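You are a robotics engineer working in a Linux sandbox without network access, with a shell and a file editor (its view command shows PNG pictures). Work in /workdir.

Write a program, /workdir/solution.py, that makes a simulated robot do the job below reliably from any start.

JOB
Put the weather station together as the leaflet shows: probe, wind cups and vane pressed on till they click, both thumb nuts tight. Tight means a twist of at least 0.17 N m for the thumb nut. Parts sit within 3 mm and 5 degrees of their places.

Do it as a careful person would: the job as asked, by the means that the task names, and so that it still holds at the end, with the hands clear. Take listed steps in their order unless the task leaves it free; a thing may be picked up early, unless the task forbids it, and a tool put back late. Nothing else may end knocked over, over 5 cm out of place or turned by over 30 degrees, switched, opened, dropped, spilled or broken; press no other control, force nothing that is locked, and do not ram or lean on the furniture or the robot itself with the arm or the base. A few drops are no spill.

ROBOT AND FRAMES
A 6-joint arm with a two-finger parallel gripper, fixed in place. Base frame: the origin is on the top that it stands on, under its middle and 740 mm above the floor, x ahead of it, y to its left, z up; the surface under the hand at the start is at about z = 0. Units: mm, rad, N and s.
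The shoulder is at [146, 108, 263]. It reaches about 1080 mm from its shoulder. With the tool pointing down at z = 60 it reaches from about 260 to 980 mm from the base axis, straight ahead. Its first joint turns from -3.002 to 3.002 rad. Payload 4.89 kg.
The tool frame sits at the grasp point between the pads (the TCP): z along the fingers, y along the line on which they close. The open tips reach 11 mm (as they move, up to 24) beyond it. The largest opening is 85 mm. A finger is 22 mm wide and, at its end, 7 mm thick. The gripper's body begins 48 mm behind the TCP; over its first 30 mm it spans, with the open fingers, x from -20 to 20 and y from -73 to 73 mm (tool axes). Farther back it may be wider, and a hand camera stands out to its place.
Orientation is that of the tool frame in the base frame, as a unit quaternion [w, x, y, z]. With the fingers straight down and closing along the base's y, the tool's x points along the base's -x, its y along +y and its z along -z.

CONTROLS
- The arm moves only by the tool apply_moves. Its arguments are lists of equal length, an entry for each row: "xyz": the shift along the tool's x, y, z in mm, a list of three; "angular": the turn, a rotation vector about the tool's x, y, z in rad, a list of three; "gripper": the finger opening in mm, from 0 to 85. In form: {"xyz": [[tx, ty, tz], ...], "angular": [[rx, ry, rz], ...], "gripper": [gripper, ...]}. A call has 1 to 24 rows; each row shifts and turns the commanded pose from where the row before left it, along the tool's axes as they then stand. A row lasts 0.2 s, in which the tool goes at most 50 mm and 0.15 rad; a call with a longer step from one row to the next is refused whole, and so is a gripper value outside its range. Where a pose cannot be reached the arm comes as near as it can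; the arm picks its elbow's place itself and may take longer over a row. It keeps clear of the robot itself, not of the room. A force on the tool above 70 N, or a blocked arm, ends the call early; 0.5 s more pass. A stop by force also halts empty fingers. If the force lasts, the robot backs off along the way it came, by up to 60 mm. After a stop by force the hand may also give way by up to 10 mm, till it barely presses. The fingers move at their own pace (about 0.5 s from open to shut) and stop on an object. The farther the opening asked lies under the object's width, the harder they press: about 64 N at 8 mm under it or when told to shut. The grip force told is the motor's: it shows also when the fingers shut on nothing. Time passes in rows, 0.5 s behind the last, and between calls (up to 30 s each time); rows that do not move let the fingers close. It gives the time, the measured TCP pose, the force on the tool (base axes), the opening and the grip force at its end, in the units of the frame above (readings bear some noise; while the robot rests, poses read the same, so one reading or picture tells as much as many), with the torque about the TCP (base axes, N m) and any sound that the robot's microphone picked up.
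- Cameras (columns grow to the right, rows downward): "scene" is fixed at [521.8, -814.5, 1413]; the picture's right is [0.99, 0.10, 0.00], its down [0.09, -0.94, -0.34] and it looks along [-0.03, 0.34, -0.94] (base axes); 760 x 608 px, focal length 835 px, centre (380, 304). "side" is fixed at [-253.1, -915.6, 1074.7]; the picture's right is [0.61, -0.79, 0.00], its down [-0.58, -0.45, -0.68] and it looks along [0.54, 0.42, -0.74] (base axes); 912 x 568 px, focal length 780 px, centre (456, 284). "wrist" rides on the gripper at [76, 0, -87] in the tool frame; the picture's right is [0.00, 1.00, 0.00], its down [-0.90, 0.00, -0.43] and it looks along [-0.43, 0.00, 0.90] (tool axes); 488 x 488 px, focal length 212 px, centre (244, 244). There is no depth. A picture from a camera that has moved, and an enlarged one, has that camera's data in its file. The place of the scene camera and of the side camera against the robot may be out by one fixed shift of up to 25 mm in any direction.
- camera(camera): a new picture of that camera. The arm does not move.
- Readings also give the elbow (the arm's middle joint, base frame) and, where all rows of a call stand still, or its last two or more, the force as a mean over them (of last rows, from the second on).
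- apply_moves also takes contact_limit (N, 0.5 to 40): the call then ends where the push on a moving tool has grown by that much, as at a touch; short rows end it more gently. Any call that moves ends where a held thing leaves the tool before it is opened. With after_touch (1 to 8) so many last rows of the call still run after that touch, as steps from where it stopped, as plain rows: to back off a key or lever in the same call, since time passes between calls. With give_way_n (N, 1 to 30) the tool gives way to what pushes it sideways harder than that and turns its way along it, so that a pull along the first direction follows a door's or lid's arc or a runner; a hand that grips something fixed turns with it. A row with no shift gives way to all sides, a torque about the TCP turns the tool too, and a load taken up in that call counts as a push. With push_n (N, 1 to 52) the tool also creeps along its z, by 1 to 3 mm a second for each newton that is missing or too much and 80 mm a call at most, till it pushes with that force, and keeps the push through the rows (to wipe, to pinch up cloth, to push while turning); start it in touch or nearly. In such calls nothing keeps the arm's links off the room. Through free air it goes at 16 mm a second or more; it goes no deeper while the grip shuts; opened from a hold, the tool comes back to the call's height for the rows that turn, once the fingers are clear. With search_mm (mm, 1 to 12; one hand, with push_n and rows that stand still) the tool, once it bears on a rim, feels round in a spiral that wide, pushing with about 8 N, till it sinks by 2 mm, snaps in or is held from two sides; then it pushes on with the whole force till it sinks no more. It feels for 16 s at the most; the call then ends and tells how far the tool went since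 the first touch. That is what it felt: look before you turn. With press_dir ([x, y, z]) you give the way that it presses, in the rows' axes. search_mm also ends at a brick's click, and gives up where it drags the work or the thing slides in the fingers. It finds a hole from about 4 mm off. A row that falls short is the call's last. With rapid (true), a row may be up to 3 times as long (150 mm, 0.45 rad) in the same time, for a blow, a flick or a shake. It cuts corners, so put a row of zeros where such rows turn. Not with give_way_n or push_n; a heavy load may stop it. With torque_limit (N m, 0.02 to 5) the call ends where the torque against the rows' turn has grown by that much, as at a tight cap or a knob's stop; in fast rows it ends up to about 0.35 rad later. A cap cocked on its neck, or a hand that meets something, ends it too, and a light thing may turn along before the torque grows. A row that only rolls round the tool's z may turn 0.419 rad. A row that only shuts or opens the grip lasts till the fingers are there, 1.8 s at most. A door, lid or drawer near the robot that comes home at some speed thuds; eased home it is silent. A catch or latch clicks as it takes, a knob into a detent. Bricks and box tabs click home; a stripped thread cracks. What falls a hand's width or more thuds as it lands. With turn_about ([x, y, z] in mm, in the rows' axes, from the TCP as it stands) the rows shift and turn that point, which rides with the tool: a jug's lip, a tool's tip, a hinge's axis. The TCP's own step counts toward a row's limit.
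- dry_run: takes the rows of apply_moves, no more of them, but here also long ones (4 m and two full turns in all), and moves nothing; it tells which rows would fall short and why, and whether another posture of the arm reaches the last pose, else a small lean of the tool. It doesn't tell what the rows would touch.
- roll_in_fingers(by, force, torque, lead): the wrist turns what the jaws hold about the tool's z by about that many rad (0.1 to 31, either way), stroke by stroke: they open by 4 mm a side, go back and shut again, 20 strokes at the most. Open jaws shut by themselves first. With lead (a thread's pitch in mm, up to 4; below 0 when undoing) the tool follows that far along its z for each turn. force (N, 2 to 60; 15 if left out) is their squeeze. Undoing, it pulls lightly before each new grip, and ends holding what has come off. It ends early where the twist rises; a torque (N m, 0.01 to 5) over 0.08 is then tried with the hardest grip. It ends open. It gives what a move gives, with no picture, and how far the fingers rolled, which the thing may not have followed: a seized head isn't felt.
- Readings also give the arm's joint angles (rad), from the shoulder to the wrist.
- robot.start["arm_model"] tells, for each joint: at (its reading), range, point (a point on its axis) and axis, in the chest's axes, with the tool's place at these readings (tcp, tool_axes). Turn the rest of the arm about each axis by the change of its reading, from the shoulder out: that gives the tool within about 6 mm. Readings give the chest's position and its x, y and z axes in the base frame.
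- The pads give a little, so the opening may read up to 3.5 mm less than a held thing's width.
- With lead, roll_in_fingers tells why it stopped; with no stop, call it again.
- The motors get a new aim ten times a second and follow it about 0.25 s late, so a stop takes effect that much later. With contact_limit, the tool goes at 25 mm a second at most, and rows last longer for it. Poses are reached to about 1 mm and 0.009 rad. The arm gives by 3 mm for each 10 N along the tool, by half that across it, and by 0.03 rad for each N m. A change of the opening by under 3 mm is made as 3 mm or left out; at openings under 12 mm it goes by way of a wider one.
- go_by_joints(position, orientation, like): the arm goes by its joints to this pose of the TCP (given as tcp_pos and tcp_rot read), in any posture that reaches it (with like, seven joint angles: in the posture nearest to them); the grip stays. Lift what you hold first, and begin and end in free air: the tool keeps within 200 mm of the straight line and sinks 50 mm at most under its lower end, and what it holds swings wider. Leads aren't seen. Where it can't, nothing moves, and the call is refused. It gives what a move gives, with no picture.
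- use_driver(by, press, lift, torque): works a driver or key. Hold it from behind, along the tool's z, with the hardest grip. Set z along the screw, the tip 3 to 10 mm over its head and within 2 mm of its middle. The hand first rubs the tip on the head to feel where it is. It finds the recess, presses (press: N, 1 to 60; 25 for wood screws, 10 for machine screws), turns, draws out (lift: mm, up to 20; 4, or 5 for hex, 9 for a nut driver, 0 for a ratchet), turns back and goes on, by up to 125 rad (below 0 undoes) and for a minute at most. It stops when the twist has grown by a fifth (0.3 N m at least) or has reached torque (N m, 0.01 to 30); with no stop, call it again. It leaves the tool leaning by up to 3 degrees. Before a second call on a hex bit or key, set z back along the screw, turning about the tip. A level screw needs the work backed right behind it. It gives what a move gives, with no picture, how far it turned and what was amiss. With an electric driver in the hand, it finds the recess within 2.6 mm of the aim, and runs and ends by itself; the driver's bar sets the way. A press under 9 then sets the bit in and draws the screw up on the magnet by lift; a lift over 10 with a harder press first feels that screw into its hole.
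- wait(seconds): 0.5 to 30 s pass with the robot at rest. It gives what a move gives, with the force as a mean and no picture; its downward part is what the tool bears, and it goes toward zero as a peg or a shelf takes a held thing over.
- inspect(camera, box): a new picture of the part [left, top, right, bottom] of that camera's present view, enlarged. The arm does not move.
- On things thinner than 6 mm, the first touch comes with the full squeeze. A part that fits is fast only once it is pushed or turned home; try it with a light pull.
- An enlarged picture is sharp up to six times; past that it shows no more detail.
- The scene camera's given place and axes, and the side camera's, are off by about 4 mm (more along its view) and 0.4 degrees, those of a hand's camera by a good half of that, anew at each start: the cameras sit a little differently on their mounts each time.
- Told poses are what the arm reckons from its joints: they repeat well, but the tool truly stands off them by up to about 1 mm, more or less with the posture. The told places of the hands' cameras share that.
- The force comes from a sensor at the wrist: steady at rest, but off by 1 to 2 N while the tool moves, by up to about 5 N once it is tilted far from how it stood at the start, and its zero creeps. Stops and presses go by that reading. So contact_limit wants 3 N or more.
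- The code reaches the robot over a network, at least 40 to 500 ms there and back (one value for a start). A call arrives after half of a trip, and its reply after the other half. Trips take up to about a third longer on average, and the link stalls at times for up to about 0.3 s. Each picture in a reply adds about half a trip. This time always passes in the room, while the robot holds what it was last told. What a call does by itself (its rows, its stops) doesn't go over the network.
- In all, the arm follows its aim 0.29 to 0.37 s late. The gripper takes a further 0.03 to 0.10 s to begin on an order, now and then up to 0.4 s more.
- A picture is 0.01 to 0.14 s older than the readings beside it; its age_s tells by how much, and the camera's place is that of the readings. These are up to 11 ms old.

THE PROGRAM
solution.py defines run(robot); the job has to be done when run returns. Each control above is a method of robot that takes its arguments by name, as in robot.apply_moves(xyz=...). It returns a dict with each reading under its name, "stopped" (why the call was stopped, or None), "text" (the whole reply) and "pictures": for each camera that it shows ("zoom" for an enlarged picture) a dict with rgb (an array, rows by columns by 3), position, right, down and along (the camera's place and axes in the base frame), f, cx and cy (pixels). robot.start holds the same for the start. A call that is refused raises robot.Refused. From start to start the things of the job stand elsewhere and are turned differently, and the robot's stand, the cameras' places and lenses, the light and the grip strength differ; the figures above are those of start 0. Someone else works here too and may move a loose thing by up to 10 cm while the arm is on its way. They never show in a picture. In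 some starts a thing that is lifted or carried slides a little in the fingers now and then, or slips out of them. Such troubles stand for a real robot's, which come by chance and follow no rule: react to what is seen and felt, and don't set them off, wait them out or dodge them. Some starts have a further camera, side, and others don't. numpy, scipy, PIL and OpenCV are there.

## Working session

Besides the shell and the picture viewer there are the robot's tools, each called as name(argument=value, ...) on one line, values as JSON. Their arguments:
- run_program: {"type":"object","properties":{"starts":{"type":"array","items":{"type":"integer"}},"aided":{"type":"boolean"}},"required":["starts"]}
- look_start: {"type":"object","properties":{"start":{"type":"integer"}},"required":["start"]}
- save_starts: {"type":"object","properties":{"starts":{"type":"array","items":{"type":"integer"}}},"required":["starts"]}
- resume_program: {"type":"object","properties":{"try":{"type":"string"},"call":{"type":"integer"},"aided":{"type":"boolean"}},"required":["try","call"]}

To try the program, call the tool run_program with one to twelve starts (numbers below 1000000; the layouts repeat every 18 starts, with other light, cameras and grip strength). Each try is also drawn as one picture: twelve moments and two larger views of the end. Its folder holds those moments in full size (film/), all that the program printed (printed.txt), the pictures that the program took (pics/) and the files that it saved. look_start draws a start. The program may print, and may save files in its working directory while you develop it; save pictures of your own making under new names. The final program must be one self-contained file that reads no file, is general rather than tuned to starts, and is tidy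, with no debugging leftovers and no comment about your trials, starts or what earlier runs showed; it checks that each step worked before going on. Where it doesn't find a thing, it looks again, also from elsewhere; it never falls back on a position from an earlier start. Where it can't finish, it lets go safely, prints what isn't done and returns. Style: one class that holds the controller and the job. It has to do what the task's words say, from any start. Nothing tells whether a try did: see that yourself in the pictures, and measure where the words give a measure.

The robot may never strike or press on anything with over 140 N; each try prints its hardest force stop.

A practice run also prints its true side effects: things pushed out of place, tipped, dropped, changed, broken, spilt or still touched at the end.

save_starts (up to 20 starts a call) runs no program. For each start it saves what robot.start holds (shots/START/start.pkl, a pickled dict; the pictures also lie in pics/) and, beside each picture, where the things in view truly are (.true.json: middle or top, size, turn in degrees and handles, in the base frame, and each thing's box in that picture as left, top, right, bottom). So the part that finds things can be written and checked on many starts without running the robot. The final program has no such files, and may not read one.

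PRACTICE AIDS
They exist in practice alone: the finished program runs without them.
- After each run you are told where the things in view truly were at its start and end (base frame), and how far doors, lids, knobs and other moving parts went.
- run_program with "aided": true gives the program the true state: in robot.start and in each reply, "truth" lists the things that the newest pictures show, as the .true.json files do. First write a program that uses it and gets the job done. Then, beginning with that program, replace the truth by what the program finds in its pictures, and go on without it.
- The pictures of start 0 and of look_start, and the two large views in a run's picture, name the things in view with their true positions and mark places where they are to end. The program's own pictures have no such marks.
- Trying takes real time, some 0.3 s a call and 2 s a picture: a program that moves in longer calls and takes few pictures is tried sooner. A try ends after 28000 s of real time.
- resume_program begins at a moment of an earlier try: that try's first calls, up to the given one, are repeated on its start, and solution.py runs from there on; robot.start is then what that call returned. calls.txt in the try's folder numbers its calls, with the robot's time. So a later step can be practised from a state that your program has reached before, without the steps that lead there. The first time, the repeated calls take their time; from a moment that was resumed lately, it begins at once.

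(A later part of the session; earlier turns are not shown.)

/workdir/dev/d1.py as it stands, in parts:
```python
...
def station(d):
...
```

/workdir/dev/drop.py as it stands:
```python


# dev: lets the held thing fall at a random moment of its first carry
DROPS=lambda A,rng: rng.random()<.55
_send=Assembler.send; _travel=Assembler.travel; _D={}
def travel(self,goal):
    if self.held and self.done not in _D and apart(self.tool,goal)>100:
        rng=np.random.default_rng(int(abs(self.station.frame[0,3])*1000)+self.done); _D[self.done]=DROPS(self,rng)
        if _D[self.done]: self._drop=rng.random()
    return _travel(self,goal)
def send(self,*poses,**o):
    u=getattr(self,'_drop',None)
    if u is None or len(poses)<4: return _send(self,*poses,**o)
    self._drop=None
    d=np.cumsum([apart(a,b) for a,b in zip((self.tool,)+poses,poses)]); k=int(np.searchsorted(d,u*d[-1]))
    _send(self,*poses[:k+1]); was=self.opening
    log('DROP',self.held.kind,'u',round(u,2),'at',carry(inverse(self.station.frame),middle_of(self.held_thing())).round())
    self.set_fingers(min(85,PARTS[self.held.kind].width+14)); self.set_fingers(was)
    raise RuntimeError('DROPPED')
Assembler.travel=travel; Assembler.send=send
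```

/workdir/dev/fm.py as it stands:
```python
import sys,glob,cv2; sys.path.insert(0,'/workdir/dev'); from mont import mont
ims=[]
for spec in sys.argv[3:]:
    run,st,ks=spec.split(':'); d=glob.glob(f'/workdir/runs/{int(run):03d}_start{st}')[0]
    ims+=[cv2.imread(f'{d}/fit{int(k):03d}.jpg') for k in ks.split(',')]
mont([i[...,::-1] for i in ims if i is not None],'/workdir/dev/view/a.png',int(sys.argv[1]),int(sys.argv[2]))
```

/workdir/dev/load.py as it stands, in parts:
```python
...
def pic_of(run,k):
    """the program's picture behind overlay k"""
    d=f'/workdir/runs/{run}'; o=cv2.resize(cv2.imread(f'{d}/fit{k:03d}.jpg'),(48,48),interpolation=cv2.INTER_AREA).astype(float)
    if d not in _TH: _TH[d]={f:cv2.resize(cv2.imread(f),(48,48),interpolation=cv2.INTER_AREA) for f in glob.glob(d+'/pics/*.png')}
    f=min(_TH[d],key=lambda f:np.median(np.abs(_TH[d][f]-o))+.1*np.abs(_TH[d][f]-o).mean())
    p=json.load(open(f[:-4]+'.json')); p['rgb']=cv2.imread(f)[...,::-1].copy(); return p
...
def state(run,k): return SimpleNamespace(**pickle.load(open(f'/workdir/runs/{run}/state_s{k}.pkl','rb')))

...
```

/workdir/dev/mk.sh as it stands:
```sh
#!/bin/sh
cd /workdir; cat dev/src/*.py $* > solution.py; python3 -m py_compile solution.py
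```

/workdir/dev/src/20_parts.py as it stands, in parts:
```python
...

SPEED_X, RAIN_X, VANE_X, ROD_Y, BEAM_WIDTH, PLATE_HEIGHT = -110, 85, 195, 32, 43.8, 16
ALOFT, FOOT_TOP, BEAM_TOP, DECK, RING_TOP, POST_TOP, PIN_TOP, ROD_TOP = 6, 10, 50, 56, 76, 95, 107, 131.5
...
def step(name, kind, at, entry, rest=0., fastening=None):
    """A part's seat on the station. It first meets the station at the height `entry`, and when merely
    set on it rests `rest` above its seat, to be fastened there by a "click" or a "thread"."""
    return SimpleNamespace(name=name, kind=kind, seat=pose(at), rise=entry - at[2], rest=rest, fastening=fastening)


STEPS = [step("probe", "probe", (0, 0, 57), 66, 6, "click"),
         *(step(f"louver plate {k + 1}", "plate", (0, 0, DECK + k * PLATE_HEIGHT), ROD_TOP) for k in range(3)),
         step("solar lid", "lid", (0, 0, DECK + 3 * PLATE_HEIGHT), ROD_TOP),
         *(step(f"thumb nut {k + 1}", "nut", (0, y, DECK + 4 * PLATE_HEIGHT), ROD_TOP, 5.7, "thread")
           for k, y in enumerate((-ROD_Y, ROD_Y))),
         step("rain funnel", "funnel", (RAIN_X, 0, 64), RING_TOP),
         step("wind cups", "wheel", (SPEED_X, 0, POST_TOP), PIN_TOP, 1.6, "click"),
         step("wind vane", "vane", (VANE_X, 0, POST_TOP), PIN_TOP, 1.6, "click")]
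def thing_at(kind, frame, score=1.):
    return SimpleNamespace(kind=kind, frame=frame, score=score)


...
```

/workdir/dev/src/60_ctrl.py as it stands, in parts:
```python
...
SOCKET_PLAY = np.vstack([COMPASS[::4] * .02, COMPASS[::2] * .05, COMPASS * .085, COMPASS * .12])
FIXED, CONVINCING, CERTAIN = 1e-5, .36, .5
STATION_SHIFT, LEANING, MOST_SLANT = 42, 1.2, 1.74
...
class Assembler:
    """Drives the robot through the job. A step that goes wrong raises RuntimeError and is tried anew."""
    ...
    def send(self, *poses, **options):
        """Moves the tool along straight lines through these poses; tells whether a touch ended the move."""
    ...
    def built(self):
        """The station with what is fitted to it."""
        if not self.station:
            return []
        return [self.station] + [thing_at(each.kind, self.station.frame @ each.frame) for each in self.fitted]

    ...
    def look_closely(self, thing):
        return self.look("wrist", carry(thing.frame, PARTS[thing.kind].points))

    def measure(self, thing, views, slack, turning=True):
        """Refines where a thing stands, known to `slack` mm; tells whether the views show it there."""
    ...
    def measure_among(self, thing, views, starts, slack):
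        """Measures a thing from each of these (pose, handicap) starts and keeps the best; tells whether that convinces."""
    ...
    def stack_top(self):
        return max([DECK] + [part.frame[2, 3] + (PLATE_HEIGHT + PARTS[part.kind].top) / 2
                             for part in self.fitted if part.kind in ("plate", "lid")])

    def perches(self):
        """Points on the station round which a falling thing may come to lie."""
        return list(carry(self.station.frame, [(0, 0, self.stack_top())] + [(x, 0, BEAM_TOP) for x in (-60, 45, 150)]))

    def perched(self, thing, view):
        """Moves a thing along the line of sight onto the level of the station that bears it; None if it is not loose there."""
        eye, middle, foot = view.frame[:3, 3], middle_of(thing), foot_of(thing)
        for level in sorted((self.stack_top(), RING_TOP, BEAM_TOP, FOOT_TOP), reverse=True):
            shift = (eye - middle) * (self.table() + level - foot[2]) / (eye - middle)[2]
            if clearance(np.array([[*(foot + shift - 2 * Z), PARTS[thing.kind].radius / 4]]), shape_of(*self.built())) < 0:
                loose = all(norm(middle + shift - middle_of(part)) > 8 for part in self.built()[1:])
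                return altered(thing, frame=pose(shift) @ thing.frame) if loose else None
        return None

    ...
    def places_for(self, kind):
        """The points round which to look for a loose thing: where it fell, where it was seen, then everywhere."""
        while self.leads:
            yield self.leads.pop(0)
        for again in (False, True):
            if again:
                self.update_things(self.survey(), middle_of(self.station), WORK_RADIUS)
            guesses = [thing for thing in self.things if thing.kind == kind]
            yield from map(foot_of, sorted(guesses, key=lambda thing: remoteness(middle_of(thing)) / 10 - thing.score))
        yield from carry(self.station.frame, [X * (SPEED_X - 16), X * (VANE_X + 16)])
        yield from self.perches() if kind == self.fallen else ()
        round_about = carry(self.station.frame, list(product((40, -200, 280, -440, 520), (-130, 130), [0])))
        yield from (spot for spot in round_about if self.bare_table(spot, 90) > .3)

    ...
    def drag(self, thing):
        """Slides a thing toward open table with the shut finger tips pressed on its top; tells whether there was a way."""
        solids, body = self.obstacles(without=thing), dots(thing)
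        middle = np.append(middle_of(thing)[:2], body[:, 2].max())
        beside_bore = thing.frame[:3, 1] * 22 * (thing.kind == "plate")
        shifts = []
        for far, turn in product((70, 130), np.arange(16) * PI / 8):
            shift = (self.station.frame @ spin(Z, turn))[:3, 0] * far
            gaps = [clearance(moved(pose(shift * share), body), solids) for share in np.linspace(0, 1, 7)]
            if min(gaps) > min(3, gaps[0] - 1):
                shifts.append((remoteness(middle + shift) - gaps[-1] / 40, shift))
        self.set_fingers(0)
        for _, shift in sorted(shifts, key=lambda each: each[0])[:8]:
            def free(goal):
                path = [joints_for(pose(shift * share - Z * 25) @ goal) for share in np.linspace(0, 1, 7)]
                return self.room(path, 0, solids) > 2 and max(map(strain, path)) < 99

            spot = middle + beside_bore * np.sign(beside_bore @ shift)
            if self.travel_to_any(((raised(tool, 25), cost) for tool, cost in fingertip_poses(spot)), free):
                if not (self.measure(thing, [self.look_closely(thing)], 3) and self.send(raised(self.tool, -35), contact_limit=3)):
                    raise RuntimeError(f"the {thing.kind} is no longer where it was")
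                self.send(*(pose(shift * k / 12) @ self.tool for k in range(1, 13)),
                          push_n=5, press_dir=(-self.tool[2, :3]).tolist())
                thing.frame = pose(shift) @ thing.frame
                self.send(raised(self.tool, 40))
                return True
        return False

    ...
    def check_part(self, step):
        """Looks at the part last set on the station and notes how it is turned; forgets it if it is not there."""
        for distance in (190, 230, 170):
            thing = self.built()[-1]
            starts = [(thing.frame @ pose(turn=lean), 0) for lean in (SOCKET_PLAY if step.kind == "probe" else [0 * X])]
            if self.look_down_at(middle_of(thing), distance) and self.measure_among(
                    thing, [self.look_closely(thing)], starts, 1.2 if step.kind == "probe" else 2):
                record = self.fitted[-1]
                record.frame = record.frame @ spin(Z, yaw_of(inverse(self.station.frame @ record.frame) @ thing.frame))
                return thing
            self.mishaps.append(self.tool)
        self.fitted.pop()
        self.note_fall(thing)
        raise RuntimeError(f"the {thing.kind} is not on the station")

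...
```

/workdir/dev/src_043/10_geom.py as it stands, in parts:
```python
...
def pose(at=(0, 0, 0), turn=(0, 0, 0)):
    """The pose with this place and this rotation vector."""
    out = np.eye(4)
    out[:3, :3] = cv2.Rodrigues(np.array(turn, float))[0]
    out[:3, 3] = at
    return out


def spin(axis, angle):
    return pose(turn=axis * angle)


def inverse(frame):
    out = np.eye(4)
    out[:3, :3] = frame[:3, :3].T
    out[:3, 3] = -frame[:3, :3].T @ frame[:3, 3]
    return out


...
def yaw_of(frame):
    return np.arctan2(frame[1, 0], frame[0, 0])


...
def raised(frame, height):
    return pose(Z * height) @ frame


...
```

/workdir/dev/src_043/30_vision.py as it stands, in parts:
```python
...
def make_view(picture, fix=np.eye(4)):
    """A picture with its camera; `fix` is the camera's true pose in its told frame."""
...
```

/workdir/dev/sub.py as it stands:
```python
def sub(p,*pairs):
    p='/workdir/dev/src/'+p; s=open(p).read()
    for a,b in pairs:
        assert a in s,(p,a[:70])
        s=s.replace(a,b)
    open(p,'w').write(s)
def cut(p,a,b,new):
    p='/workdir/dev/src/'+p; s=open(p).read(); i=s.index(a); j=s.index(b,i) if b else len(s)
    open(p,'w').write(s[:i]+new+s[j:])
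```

resume_program(try="049_start183", call=228, aided=true)

```text
start 183: the program ran to its end; ended at 712 s after 165 calls; force stops 0; side effects: station nut on the floor; picture: runs/051_start183/film.png
truly, at the start (base frame, mm): weather station base middle [529.0, 215.0, 66.0], turned 20.0 degrees; louver plate middle [287.0, -71.0, 8.0], turned 46.0 degrees; louver plate middle [461.0, -73.0, 8.0], turned 38.0 degrees; louver plate middle [384.0, -210.0, 8.0], turned 4.0 degrees; solar lid middle [225.0, -228.0, 9.0], turned -132.0 degrees; rain funnel middle [827.0, 210.0, 30.0], turned -163.0 degrees; temperature probe middle [448.0, -145.0, 8.0], turned 143.0 degrees; thumb nut middle [650.0, 72.0, 7.0], turned -51.0 degrees; thumb nut middle [718.0, 121.0, 7.0], turned 9.0 degrees; wind cup wheel middle [826.0, 402.0, 25.0], turned 126.0 degrees; wind vane middle [617.0, 559.0, 14.0], turned -131.0 degrees; probe holder middle [361.0, -7.0, 12.0], turned 45.0 degrees; weather station leaflet middle [282.0, 339.0, 133.0], turned 42.0 degrees
truly, at the end (base frame, mm): weather station base middle [529.0, 215.0, 66.0], turned 20.0 degrees; louver plate middle [489.0, 200.0, 96.0], turned 20.0 degrees; louver plate middle [489.0, 200.0, 64.0], turned 20.0 degrees; louver plate middle [489.0, 200.0, 80.0], turned 20.0 degrees; solar lid middle [489.0, 200.0, 113.0], turned 20.0 degrees; rain funnel middle [827.0, 210.0, 30.0], turned -163.0 degrees; temperature probe middle [489.0, 200.0, 81.0], turned -2.0 degrees; thumb nut middle [500.0, 170.0, 133.0], turned -31.0 degrees; thumb nut middle [291.0, 700.0, -733.0], turned -158.0 degrees; wind cup wheel middle [826.0, 402.0, 25.0], turned 126.0 degrees; wind vane middle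 [617.0, 559.0, 14.0], turned -131.0 degrees
thumb nut 2: DROPPED
thumb nut 2: no loose nut is to be seen
thumb nut 2: no loose nut is to be seen
thumb nut 2: no loose nut is to be seen
thumb nut 2: no loose nut is to be seen
Stopped: the thumb nut 2 could not be fitted. Not done: thumb nut 2, rain funnel, wind cups, wind vane.
```

```bash
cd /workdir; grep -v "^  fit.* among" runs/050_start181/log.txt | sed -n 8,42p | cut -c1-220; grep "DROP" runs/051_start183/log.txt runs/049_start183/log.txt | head
```

```text
  fit2 refit 0.91 [ 0.57 -0.95 -0.58] [-0.012  0.001  0.006] 
  width 54.0 lean 0.0
>set_on solar lid  #242
>check_station solar lid  #242
DROP lid u 0.98 at [  9.  80. 183.]
!check_station RuntimeError('DROPPED') tcp [ 465. -310.  196.] F [0.  0.2 0. ]
!set_on RuntimeError('DROPPED') tcp [ 465. -310.  196.] F [0.  0.2 0. ]
>recover solar lid #245
  fit3 measure 0.65 [0.06 0.37 0.  ] [-0.    -0.    -0.004] 
>find lid #251
  among 0.08 lean 0.0
  among 0.09 lean 0.0
  among 0.43 lean 164.0
  among 0.42 lean 163.7
  among 0.34 lean 165.7
  among 0.1 lean 180.0
  among 0.05 lean 180.0
  among 0.07 lean 180.0
  among 0.78 lean 176.5
  among 0.79 lean 176.4
  at [ 417. -306.   10.] r 470.0
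>make_way solar lid lid #275
>drag lid #275
  fit24 measure 1.00 [0.25 0.14 0.  ] [ 0.018 -0.002 -0.007] 
!drag RuntimeError('the lid is no longer where it was') tcp [ 416. -306.   35.] F [-0.8  0.2  0.3]
>recover solar lid #280
  fit25 measure 0.65 [-0.21 -0.15 -0.  ] [-0.    -0.    -0.006] 
>find lid #286
  among 0.78 lean 176.6
  among 0.78 lean 176.5
  at [ 417. -306.   10.] r 470.0
>make_way solar lid lid #292
>drag lid #292
  fit30 measure 0.93 [ 0.03 -0.09  0.  ] [ 0.009 -0.008 -0.003] 
!drag RuntimeError('the lid is no longer where it was') tcp [ 415. -304.   36.] F [-0.6  0.2 -0.1]
runs/051_start183/log.txt:DROP nut u 0.83 at [ 94.  31. 172.]
runs/051_start183/log.txt:!check_station RuntimeError('DROPPED') tcp [565. 262. 193.] F [ 0.3  0.4 -0.9]
runs/051_start183/log.txt:!set_on RuntimeError('DROPPED') tcp [565. 262. 193.] F [ 0.3  0.4 -0.9]
runs/049_start183/log.txt:DROP nut u 0.83 at [ 72. -12. 164.]
runs/049_start183/log.txt:!check_station RuntimeError('DROPPED') tcp [560. 214. 185.] F [-0.3  0.1  0. ]
runs/049_start183/log.txt:!set_on RuntimeError('DROPPED') tcp [560. 214. 185.] F [-0.3  0.1  0. ]
```

```bash
cd /workdir && python3 - <<'E'
exec(open('/workdir/dev/sub.py').read())
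sub('60_ctrl.py',
('''                if not (self.measure(thing, [self.look_closely(thing)], 3) and self.send(raised(self.tool, -35), contact_limit=3)):
''','''                deepest = raised(self.tool, -25 - min(np.ptp(body[:, 2]), PLATE_HEIGHT + 1))
                if not (self.measure(thing, [self.look_closely(thing)], 3) and self.send(deepest, contact_limit=3)):
'''))
E
echo "049_start181 s4" > dev/resume.txt && dev/mk.sh dev/hooks.py dev/drop.py dev/e6.py
```

```text
(no output)
```

resume_program(try="049_start181", call=228, aided=true)

```text
start 181: the program ran to its end; ended at 1611 s after 596 calls; force stops 0; side effects: none; picture: runs/052_start181/film.png
truly, at the start (base frame, mm): weather station base middle [477.0, -229.0, 66.0], turned 175.0 degrees; louver plate middle [792.0, -264.0, 8.0], turned -87.0 degrees; louver plate middle [717.0, 28.0, 8.0], turned 122.0 degrees; louver plate middle [851.0, -12.0, 8.0], turned -25.0 degrees; solar lid middle [955.0, 16.0, 9.0], turned 11.0 degrees; rain funnel middle [363.0, -97.0, 30.0], turned -173.0 degrees; temperature probe middle [696.0, -183.0, 8.0], turned 147.0 degrees; thumb nut middle [618.0, 47.0, 7.0], turned 18.0 degrees; thumb nut middle [549.0, -53.0, 7.0], turned -97.0 degrees; wind cup wheel middle [368.0, 21.0, 25.0], turned 87.0 degrees; wind vane middle [185.0, -307.0, 14.0], turned 77.0 degrees; weather station leaflet middle [517.0, -421.0, 133.0], turned -177.0 degrees; probe holder middle [750.0, -140.0, 12.0], turned 180.0 degrees
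truly, at the end (base frame, mm): weather station base middle [438.0, -226.0, 66.0], turned 175.0 degrees; louver plate middle [480.0, -230.0, 80.0], turned 175.0 degrees; louver plate middle [481.0, -230.0, 64.0], turned -5.0 degrees; louver plate middle [480.0, -230.0, 96.0], turned 175.0 degrees; solar lid middle [480.0, -230.0, 113.0], turned -5.0 degrees; rain funnel middle [395.0, -222.0, 94.0], turned -158.0 degrees; thumb nut middle [477.0, -262.0, 133.0], turned -13.0 degrees; thumb nut middle [483.0, -198.0, 133.0], turned -166.0 degrees; wind cup wheel middle [597.0, -229.0, 120.0], turned 55.0 degrees; wind vane middle [286.0, -212.0, 121.0], turned 67.0 degrees
solar lid: it has slipped out of the fingers
thumb nut 1: it has slipped out of the fingers
thumb nut 2: it has slipped out of the fingers
rain funnel: DROPPED
wind vane: it has slipped out of the fingers
wind vane: DROPPED
wind vane: the vane is no longer where it was
wind vane: no loose vane is to be seen
wind vane: no loose vane is to be seen
wind vane: no loose vane is to be seen
wind vane: no loose vane is to be seen
Stopped: the wind vane could not be fitted. Not done: wind vane.
```

```bash
cd /workdir; n=$(grep -n ">fit wind vane" runs/052_start181/log.txt | cut -d: -f1); tail -n +$n runs/052_start181/log.txt | grep -v "^  fit.* among" | head -75 | cut -c1-170
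```

```text
>fit wind vane #520
>find vane #520
  fit72 measure 0.74 [ 0.44 -1.17 -0.03] [0.034 0.003 0.016] 
  at [ 184. -307.   14.] r 331.0
>pick vane  #524
  fit73 measure 0.86 [ 0.46 -0.15 -0.02] [-0.025 -0.008  0.001] 
  #534 t944.7 apply_moves {} z[244.4, -314.9, 62.2] F[0.1, 0.5, 0.2] T[-0.02, -0.01, -0.01] w15.1 stop=stopped in row 2: the held thing left the tool {}
!pick RuntimeError('it has slipped out of the fingers') tcp [ 244. -315.   62.] F [0.1 0.5 0.2]
>recover wind vane #534
  fit74 measure 0.60 [-0.35  0.05 -0.  ] [-0.    -0.    -0.009] 
>find vane #540
  among 0.79 lean 97.1
  among 0.79 lean 97.1
  at [ 247. -321.   14.] r 371.0
>pick vane  #546
  fit79 measure 0.75 [ 0.23  0.01 -0.06] [-0.003  0.009  0.004] 
  fit80 refit 0.73 [-1.13  0.2   0.72] [-0.    -0.002 -0.007] 
  width 21.6 lean 27.0
>set_on wind vane  #559
>check_station wind vane  #559
DROP vane u 0.16 at [196. 115. 141.]
  #561 t1001.9 apply_moves {} z[299.7, -326.0, 160.2] F[0.3, 0.7, 0.7] T[-0.06, 0.0, -0.01] w35.9 stop=None {'mean force': [0.16, 0.73, 0.51], 'heard': 'thud'}
!check_station RuntimeError('DROPPED') tcp [ 300. -326.  160.] F [0.1 0.7 0.5]
!set_on RuntimeError('DROPPED') tcp [ 300. -326.  160.] F [0.1 0.7 0.5]
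>recover wind vane #562
  fit81 measure 0.62 [-0.4   0.12 -0.  ] [-0.    -0.    -0.006] 
>find vane #568
  among 0.67 lean 97.5
  among 0.67 lean 97.5
  at [ 316. -303.   14.] r 397.0
>pick vane  #574
  fit86 measure 0.72 [ 0.2   0.18 -0.07] [-0.001  0.     0.002] 
  fit87 refit 0.44 [0.03 0.82 3.43] [-0.006 -0.02   0.041] 
  fit88 refit 0.16 [ 0.07 -0.12  2.91] [ 0.001 -0.004  0.058] 
  fit89 refit 0.15 [-1.55 -0.05  1.85] [-0.    -0.281  0.044] 
  fit90 refit 0.20 [-2.54  0.22 13.71] [0.001 0.148 0.014] 
  fit91 refit 0.29 [1.   0.27 0.97] [-0.006  0.096  0.044] 
  fit92 refit 0.34 [ 4.44 -0.15 -2.01] [-0.005 -0.001  0.087] 
  fit93 refit 0.30 [-0.21  0.19  3.51] [ 0.     0.177 -0.055] 
  fit94 refit 0.33 [-2.1  -0.36  5.27] [-0.002  0.046  0.065] 
  fit95 refit 0.45 [-0.21  0.7   3.99] [-0.    -0.013  0.045] 
  fit96 refit 0.40 [-1.95  0.49  6.83] [-0.002 -0.103  0.054] 
  fit97 refit 0.27 [-2.82 -0.07  0.39] [-0.001  0.004  0.047] 
  fit98 refit 0.44 [-0.26  0.63 -1.71] [-0.004 -0.012  0.044] 
  fit99 refit 0.34 [ 0.44 -0.34 -1.52] [-0.005 -0.188  0.081] 
  fit100 refit 0.24 [-4.56  0.22  2.74] [-0.001 -0.108  0.04 ] 
  fit101 refit 0.46 [-5.16  0.6   3.81] [ 0.001 -0.014  0.046] 
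  fit102 refit 0.33 [-5.49 -0.7   3.28] [-0.008 -0.185  0.079] 
  fit103 refit 0.19 [-2.5   0.21 -4.97] [-0.003  0.077  0.062] 
  fit104 refit 0.23 [-4.81  0.2  -1.06] [-0.004 -0.224  0.035] 
  fit105 refit 0.45 [-3.94  0.53 -2.69] [-0.002 -0.21   0.044] 
  width 19.7 lean 28.0
>set_on wind vane  #590
>check_station wind vane  #590
  fit106 measure 0.97 [-0.06  1.    0.  ] [-0.  0. -0.] 
  fit107 refit 0.47 [ 0.09 -0.33  0.44] [-0.003 -0.008 -0.004] 
  fit108 refit 0.35 [0. 0. 0.] [-0. -0.  0.] 
  fit109 refit 0.35 [-2.39 -0.24  5.55] [-0.008 -0.275  0.07 ] 
  fit110 refit 0.37 [2.02 0.04 3.29] [-0.     0.162 -0.014] 
  fit111 refit 0.38 [ 2.26 -0.3   1.15] [-0.     0.181 -0.049] 
  fit112 refit 0.37 [ 0.89 -0.63  1.29] [-0.004  0.132 -0.022] 
  fit113 refit 0.34 [-0.83 -0.34  2.9 ] [-0.006  0.18  -0.014] 
  fit114 refit 0.36 [ 0.02 -0.18  4.35] [-0.008  0.001 -0.019] 
  fit115 refit 0.45 [-3.16 -0.39  7.27] [-0.002  0.098 -0.028] 
  fit116 refit 0.41 [-1.68 -0.52  6.16] [-0.002 -0.005  0.005] 
  fit117 refit 0.40 [-0.08 -0.29  5.11] [ 0.003  0.129 -0.021] 
  fit118 refit 0.35 [-1.12 -0.11 -1.99] [-0.007  0.04  -0.037] 
  fit119 refit 0.38 [-2.22 -0.04  1.01] [-0.012 -0.008 -0.029] 
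  fit120 refit 0.22 [-2.3 -0.5  2.9] [-0.    -0.155  0.03 ] 
  fit121 refit 0.39 [-1.82  0.05 -2.15] [ 0.001 -0.02  -0.021] 
  fit122 refit 0.36 [-0.51 -0.4  -2.21] [ 0.007 -0.04  -0.002] 
  fit123 refit 0.32 [-0.32 -0.59 -1.53] [-0.014  0.007  0.029] 
  fit124 refit 0.34 [-1.42  0.4   0.08] [-0.016 -0.141  0.022] 
  fit125 refit 0.37 [-1.79  0.28  2.  ] [-0.011 -0.041 -0.035] 
  fit126 refit 0.31 [-0.45 -0.19  0.94] [-0.013 -0.078 -0.004] 
```

```bash
cd /workdir && n=$(grep -n ">fit wind vane" runs/052_start181/log.txt | cut -d: -f1); tail -n +$n runs/052_start181/log.txt | grep -v "^  fit.* among\|refit" | sed -n 35,62p | cut -c1-170; python3 dev/fm.py 4 400 052:181:80,86,87,107,127,128,129,130
```

```text
  fit106 measure 0.97 [-0.06  1.    0.  ] [-0.  0. -0.] 
  #602 t1082.1 apply_moves {'contact_limit': 7} z[306.2, -195.0, 145.2] F[1.4, 0.4, 1.3] T[0.16, -0.24, -0.11] w19.7 stop=stopped in row 1: TOUCH {}
  height [-1.1 -0.1  2.7]
>check_part wind vane #604
  fit127 measure 0.38 [-0.17  0.07 -0.  ] [0.    0.    0.033] 
  seen [195.2  -0.   96.6] -28.1 fast False
>pick vane  #607
  fit128 measure 0.34 [-0.05  0.18 -0.  ] [ 0.    -0.     0.008] 
!pick RuntimeError('the vane is no longer where it was') tcp [ 296. -235.  194.] F [ 0.   0.2 -0.1]
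>recover wind vane #610
  fit129 measure 0.83 [ 0.1  -1.04 -0.  ] [ 0.     0.    -0.007] 
>find vane #616
  among 0.21 lean 0.0
  among 0.21 lean 0.0
>survey #622
  among 0.1 lean 97.3
  among 0.08 lean 97.3
  among 0.0 lean 0.0
  among 0.0 lean 0.0
  among 0.21 lean 0.0
  among 0.16 lean 0.0
  among 0.08 lean 0.0
  among 0.04 lean 0.0
!find RuntimeError('no loose vane is to be seen') tcp [  88. -379.  109.] F [ 0.3 -0.1  1.2]
>recover wind vane #666
  fit150 measure 0.51 [-0.35 -0.85 -0.  ] [ 0.    -0.    -0.005] 
>find vane #671
>survey #671
```

View /workdir/dev/view/a.png

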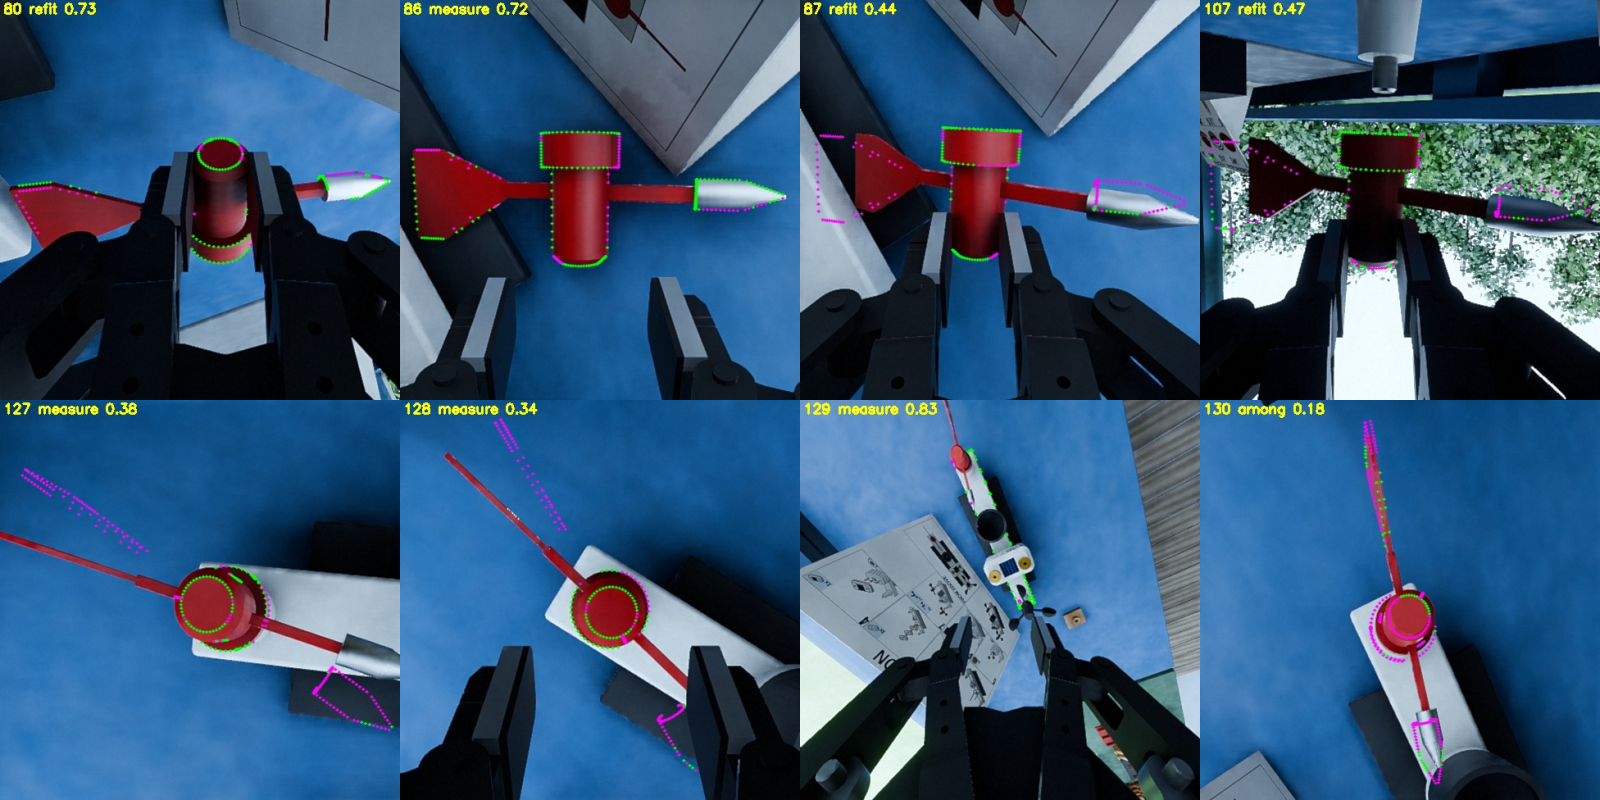

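```bash
cd /workdir && grep -h -B1 "^  seen \[19\|^  seen \[-1[01]" runs/04[13]*/log.txt | grep -o "measure [0-9.]*" | sort | uniq -c | awk '{printf "%s:%s ",$3,$1}'; python3 - <<'E'
exec(open('/workdir/dev/sub.py').read())
sub('60_ctrl.py',
('''        for distance in (190, 230, 170):
            thing = self.built()[-1]
            starts = [(thing.frame @ pose(turn=lean), 0) for lean in (SOCKET_PLAY if step.kind == "probe" else [0 * X])]
''','''        turns = {"probe": SOCKET_PLAY, "wheel": PIN_PLAY, "vane": PIN_PLAY}.get(step.kind, [0 * X])
        for distance in (190, 230, 170):
            thing = self.built()[-1]
            starts = [(thing.frame @ pose(turn=turn), 0) for turn in turns]
'''),
('''FIXED, CONVINCING, CERTAIN''','''PIN_PLAY = np.outer(np.arange(-15, 16) * .07, Z)
FIXED, CONVINCING, CERTAIN'''),
('''sorted((self.stack_top(), RING_TOP, BEAM_TOP, FOOT_TOP), reverse=True)''','''sorted((self.stack_top(), STEPS[-1].rest + POST_TOP, RING_TOP, BEAM_TOP, FOOT_TOP), reverse=True)'''),
('''        yield from self.perches() if kind == self.fallen else ()
''','''        yield from self.perches()
'''))
sub('60_ctrl.py',('STEPS[-1].rest + POST_TOP','POST_TOP + PIN_REST'))
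sub('20_parts.py',('PIN_TOP, 1.6, "click")','PIN_TOP, PIN_REST, "click")'),
('ROD_Y, BEAM_WIDTH, PLATE_HEIGHT = -110, 85, 195, 32, 43.8, 16','ROD_Y, BEAM_WIDTH, PLATE_HEIGHT, PIN_REST = -110, 85, 195, 32, 43.8, 16, 1.6'))
E
cat > dev/t_yaw.py <<'E'
exec(open('/workdir/dev/load.py').read())
run='052_start181'; S=state(run,9); A=Assembler.__new__(Assembler); vars(A).update(vars(S)); A.things=[]
v=make_view(pic_of(run,127),S.fixes['wrist']); st=STEPS[9]
for y0 in (-30,0,20):
    th=thing_at('vane',A.station.frame@raised(st.seat,1.6)@spin(Z,np.radians(y0))); t0=time.time()
    A.measure_among(th,[v],[(th.frame@pose(turn=t),0) for t in PIN_PLAY],2)
    print(round(th.score,2),np.degrees(yaw_of(inverse(A.station.frame)@th.frame)).round(1),round(time.time()-t0,1))
E
python3 dev/t_yaw.py; grep "TRUTH\|station \[" runs/052_start181/log.txt | cut -c1-200
```

```text
0.44:1 0.62:2 0.65:3 0.66:1 0.67:2 0.68:1 0.70:1 0.71:3 0.72:2 0.74:3 0.75:5 0.76:3 0.77:5 0.78:10 0.79:6 0.80:4 0.81:3 0.82:4 0.83:1 0.84:3 0.85:1 0.87:1 0.81 -12.1 2.2
0.81 -12.1 2.4
0.81 -12.1 2.5
TRUTH []
```

```bash
cd /workdir && grep -B1 -A3 "^  seen \[19\|^  seen \[-1[01]" runs/04[13]*/log.txt | grep -A4 "measure 0.44" | cut -c1-200; dev/mk.sh dev/hooks.py dev/drop.py dev/e6.py
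```

```text
runs/041_start151/log.txt-  fit121 measure 0.44 [ 0.05 -0.39 -0.  ] [-0.    -0.     0.004] 
runs/041_start151/log.txt:  seen [194.8  -0.3  96.6] -179.8 fast False
runs/041_start151/log.txt->pick vane  #370
runs/041_start151/log.txt-  fit122 measure 0.56 [ 0.03  0.05 -0.  ] [ 0.    -0.    -0.019] 
runs/041_start151/log.txt-  fit123 refit 0.75 [-0.35 -0.38  0.93] [-0.002  0.014  0.036] 
```

run_program(starts=[199,201,203,207], aided=true)

```text
start 199: the program ran to its end; ended at 518 s after 233 calls; force stops 0; side effects: none; picture: runs/053_start199/film.png
truly, at the start (base frame, mm): weather station base middle [476.0, -229.0, 66.0], turned 175.0 degrees; louver plate middle [792.0, -264.0, 8.0], turned -87.0 degrees; louver plate middle [717.0, 28.0, 8.0], turned 122.0 degrees; louver plate middle [851.0, -12.0, 8.0], turned -25.0 degrees; solar lid middle [955.0, 16.0, 9.0], turned 11.0 degrees; rain funnel middle [363.0, -97.0, 30.0], turned -173.0 degrees; temperature probe middle [696.0, -183.0, 8.0], turned 147.0 degrees; thumb nut middle [618.0, 47.0, 7.0], turned 18.0 degrees; thumb nut middle [549.0, -53.0, 7.0], turned -97.0 degrees; wind cup wheel middle [368.0, 21.0, 25.0], turned 87.0 degrees; wind vane middle [184.0, -307.0, 14.0], turned 77.0 degrees; probe holder middle [750.0, -140.0, 12.0], turned 180.0 degrees
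truly, at the end (base frame, mm): weather station base middle [478.0, -230.0, 66.0], turned 174.0 degrees; louver plate middle [628.0, -296.0, 16.0], turned 99.0 degrees; louver plate middle [520.0, -235.0, 64.0], turned -6.0 degrees; louver plate middle [851.0, -12.0, 8.0], turned -25.0 degrees; solar lid middle [955.0, 16.0, 9.0], turned 11.0 degrees; rain funnel middle [365.0, -97.0, 30.0], turned -173.0 degrees; temperature probe middle [521.0, -235.0, 80.0], turned 99.0 degrees; thumb nut middle [618.0, 47.0, 7.0], turned 18.0 degrees; thumb nut middle [549.0, -53.0, 7.0], turned -97.0 degrees; wind cup wheel middle [368.0, 21.0, 25.0], turned 87.0 degrees; wind vane middle [184.0, -307.0, 14.0], turned 77.0 degrees; weather station leaflet middle [516.0, -421.0, 133.0], turned -177.0 degrees; probe holder middle [750.0, -140.0, 12.0], turned 180.0 degrees
probe: the probe is no longer where it was
probe: DROPPED
louver plate 2: DROPPED
louver plate 2: the fingers cannot get at the plate
louver plate 2: the fingers cannot get at the plate
louver plate 2: the fingers cannot get at the plate
louver plate 2: the fingers cannot get at the plate
Stopped: the louver plate 2 could not be fitted. Not done: louver plate 2, louver plate 3, solar lid, thumb nut 1, thumb nut 2, rain funnel, wind cups, wind vane.

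start 201: the program ran to its end; ended at 1067 s after 632 calls; force stops 0; side effects: none; picture: runs/053_start201/film.png
truly, at the start (base frame, mm): weather station base middle [529.0, 215.0, 66.0], turned 20.0 degrees; louver plate middle [287.0, -71.0, 8.0], turned 46.0 degrees; louver plate middle [461.0, -73.0, 8.0], turned 38.0 degrees; louver plate middle [384.0, -210.0, 8.0], turned 4.0 degrees; solar lid middle [225.0, -228.0, 9.0], turned -132.0 degrees; rain funnel middle [827.0, 210.0, 30.0], turned -163.0 degrees; temperature probe middle [448.0, -145.0, 8.0], turned 143.0 degrees; thumb nut middle [650.0, 72.0, 7.0], turned -51.0 degrees; thumb nut middle [718.0, 121.0, 7.0], turned 9.0 degrees; wind cup wheel middle [826.0, 402.0, 25.0], turned 126.0 degrees; wind vane middle [617.0, 559.0, 14.0], turned -131.0 degrees; weather station leaflet middle [282.0, 339.0, 133.0], turned 42.0 degrees
truly, at the end (base frame, mm): weather station base middle [529.0, 215.0, 66.0], turned 20.0 degrees; louver plate middle [490.0, 200.0, 96.0], turned 20.0 degrees; louver plate middle [489.0, 200.0, 64.0], turned 20.0 degrees; louver plate middle [490.0, 200.0, 80.0], turned -160.0 degrees; solar lid middle [489.0, 200.0, 113.0], turned -159.0 degrees; rain funnel middle [569.0, 230.0, 94.0], turned 82.0 degrees; temperature probe middle [489.0, 200.0, 80.0], turned 0.0 degrees; thumb nut middle [500.0, 170.0, 133.0], turned 106.0 degrees; thumb nut middle [478.0, 230.0, 133.0], turned 19.0 degrees; wind cup wheel middle [376.0, 171.0, 120.0], turned 141.0 degrees; wind vane middle [672.0, 268.0, 120.0], turned 20.0 degrees
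louver plate 1: DROPPED
louver plate 2: it has slipped out of the fingers
louver plate 3: DROPPED
solar lid: DROPPED
thumb nut 1: DROPPED
rain funnel: DROPPED
The weather station is assembled.

start 203: the program ran to its end; ended at 1682 s after 728 calls; force stops 0; side effects: none; picture: runs/053_start203/film.png
truly, at the start (base frame, mm): weather station base middle [300.0, -397.0, 66.0], turned 90.0 degrees; louver plate middle [164.0, -668.0, 8.0], turned 147.0 degrees; louver plate middle [414.0, -645.0, 8.0], turned -16.0 degrees; louver plate middle [410.0, -799.0, 8.0], turned -174.0 degrees; solar lid middle [299.0, -815.0, 9.0], turned -85.0 degrees; rain funnel middle [156.0, -335.0, 30.0], turned 26.0 degrees; temperature probe middle [369.0, -925.0, 8.0], turned -65.0 degrees; thumb nut middle [472.0, -492.0, 7.0], turned 178.0 degrees; thumb nut middle [385.0, -321.0, 7.0], turned -115.0 degrees; wind cup wheel middle [467.0, -149.0, 25.0], turned 41.0 degrees; wind vane middle [330.0, -81.0, 14.0], turned -94.0 degrees; probe holder middle [260.0, -650.0, 12.0], turned 90.0 degrees; weather station leaflet middle [-42.0, -435.0, 133.0], turned 79.0 degrees
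truly, at the end (base frame, mm): weather station base middle [300.0, -398.0, 66.0], turned 90.0 degrees; louver plate middle [301.0, -440.0, 64.0], turned -90.0 degrees; louver plate middle [301.0, -440.0, 80.0], turned -90.0 degrees; louver plate middle [301.0, -440.0, 96.0], turned 90.0 degrees; solar lid middle [301.0, -440.0, 113.0], turned 90.0 degrees; rain funnel middle [300.0, -355.0, 94.0], turned 42.0 degrees; temperature probe middle [300.0, -440.0, 80.0], turned -108.0 degrees; thumb nut middle [268.0, -440.0, 133.0], turned 118.0 degrees; thumb nut middle [332.0, -440.0, 133.0], turned -148.0 degrees; wind cup wheel middle [312.0, -557.0, 120.0], turned -30.0 degrees; wind vane middle [300.0, -245.0, 120.0], turned 90.0 degrees; weather station leaflet middle [-42.0, -435.0, 133.0], turned 79.0 degrees; probe holder middle [260.0, -650.0, 12.0], turned 90.0 degrees
probe: DROPPED
louver plate 2: DROPPED
louver plate 3: DROPPED
solar lid: DROPPED
thumb nut 2: DROPPED
rain funnel: DROPPED
wind cups: DROPPED
wind vane: DROPPED
The weather station is assembled.

start 207: the program ran to its end; ended at 1715 s after 794 calls; force stops 2, the hardest at 70 N; side effects: station nut on the floor; picture: runs/053_start207/film.png
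truly, at the start (base frame, mm): weather station base middle [511.0, 78.0, 66.0], turned 44.0 degrees; louver plate middle [196.0, -58.0, 8.0], turned 39.0 degrees; louver plate middle [483.0, -115.0, 8.0], turned -15.0 degrees; louver plate middle [178.0, -402.0, 8.0], turned 76.0 degrees; solar lid middle [220.0, -268.0, 9.0], turned 56.0 degrees; rain funnel middle [520.0, 279.0, 30.0], turned -23.0 degrees; temperature probe middle [391.0, -43.0, 8.0], turned -148.0 degrees; thumb nut middle [283.0, -222.0, 7.0], turned -144.0 degrees; thumb nut middle [367.0, 120.0, 7.0], turned -51.0 degrees; wind cup wheel middle [887.0, 329.0, 25.0], turned 22.0 degrees; wind vane middle [756.0, 412.0, 14.0], turned 12.0 degrees; weather station leaflet middle [276.0, 298.0, 133.0], turned 56.0 degrees; probe holder middle [319.0, -85.0, 12.0], turned 15.0 degrees
truly, at the end (base frame, mm): weather station base middle [535.0, 104.0, 66.0], turned 44.0 degrees; louver plate middle [505.0, 75.0, 96.0], turned 44.0 degrees; louver plate middle [505.0, 75.0, 64.0], turned 44.0 degrees; louver plate middle [505.0, 74.0, 80.0], turned -136.0 degrees; solar lid middle [505.0, 75.0, 113.0], turned -136.0 degrees; rain funnel middle [520.0, 279.0, 30.0], turned -23.0 degrees; temperature probe middle [505.0, 74.0, 81.0], turned -59.0 degrees; thumb nut middle [527.0, 51.0, 133.0], turned -104.0 degrees; thumb nut middle [862.0, -96.0, -728.0], turned -126.0 degrees; wind cup wheel middle [887.0, 329.0, 25.0], turned 22.0 degrees; wind vane middle [756.0, 412.0, 14.0], turned 12.0 degrees; weather station leaflet middle [278.0, 297.0, 133.0], turned 55.0 degrees
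probe: no loose probe is to be seen
probe: DROPPED
probe: the arm was stopped on its way
probe: the arm was stopped on its way
probe: the probe is no longer where it was
louver plate 2: DROPPED
louver plate 2: it has slipped out of the fingers
thumb nut 2: DROPPED
thumb nut 2: no loose nut is to be seen
thumb nut 2: no loose nut is to be seen
thumb nut 2: no loose nut is to be seen
thumb nut 2: no loose nut is to be seen
Stopped: the thumb nut 2 could not be fitted. Not done: thumb nut 2, rain funnel, wind cups, wind vane.
```

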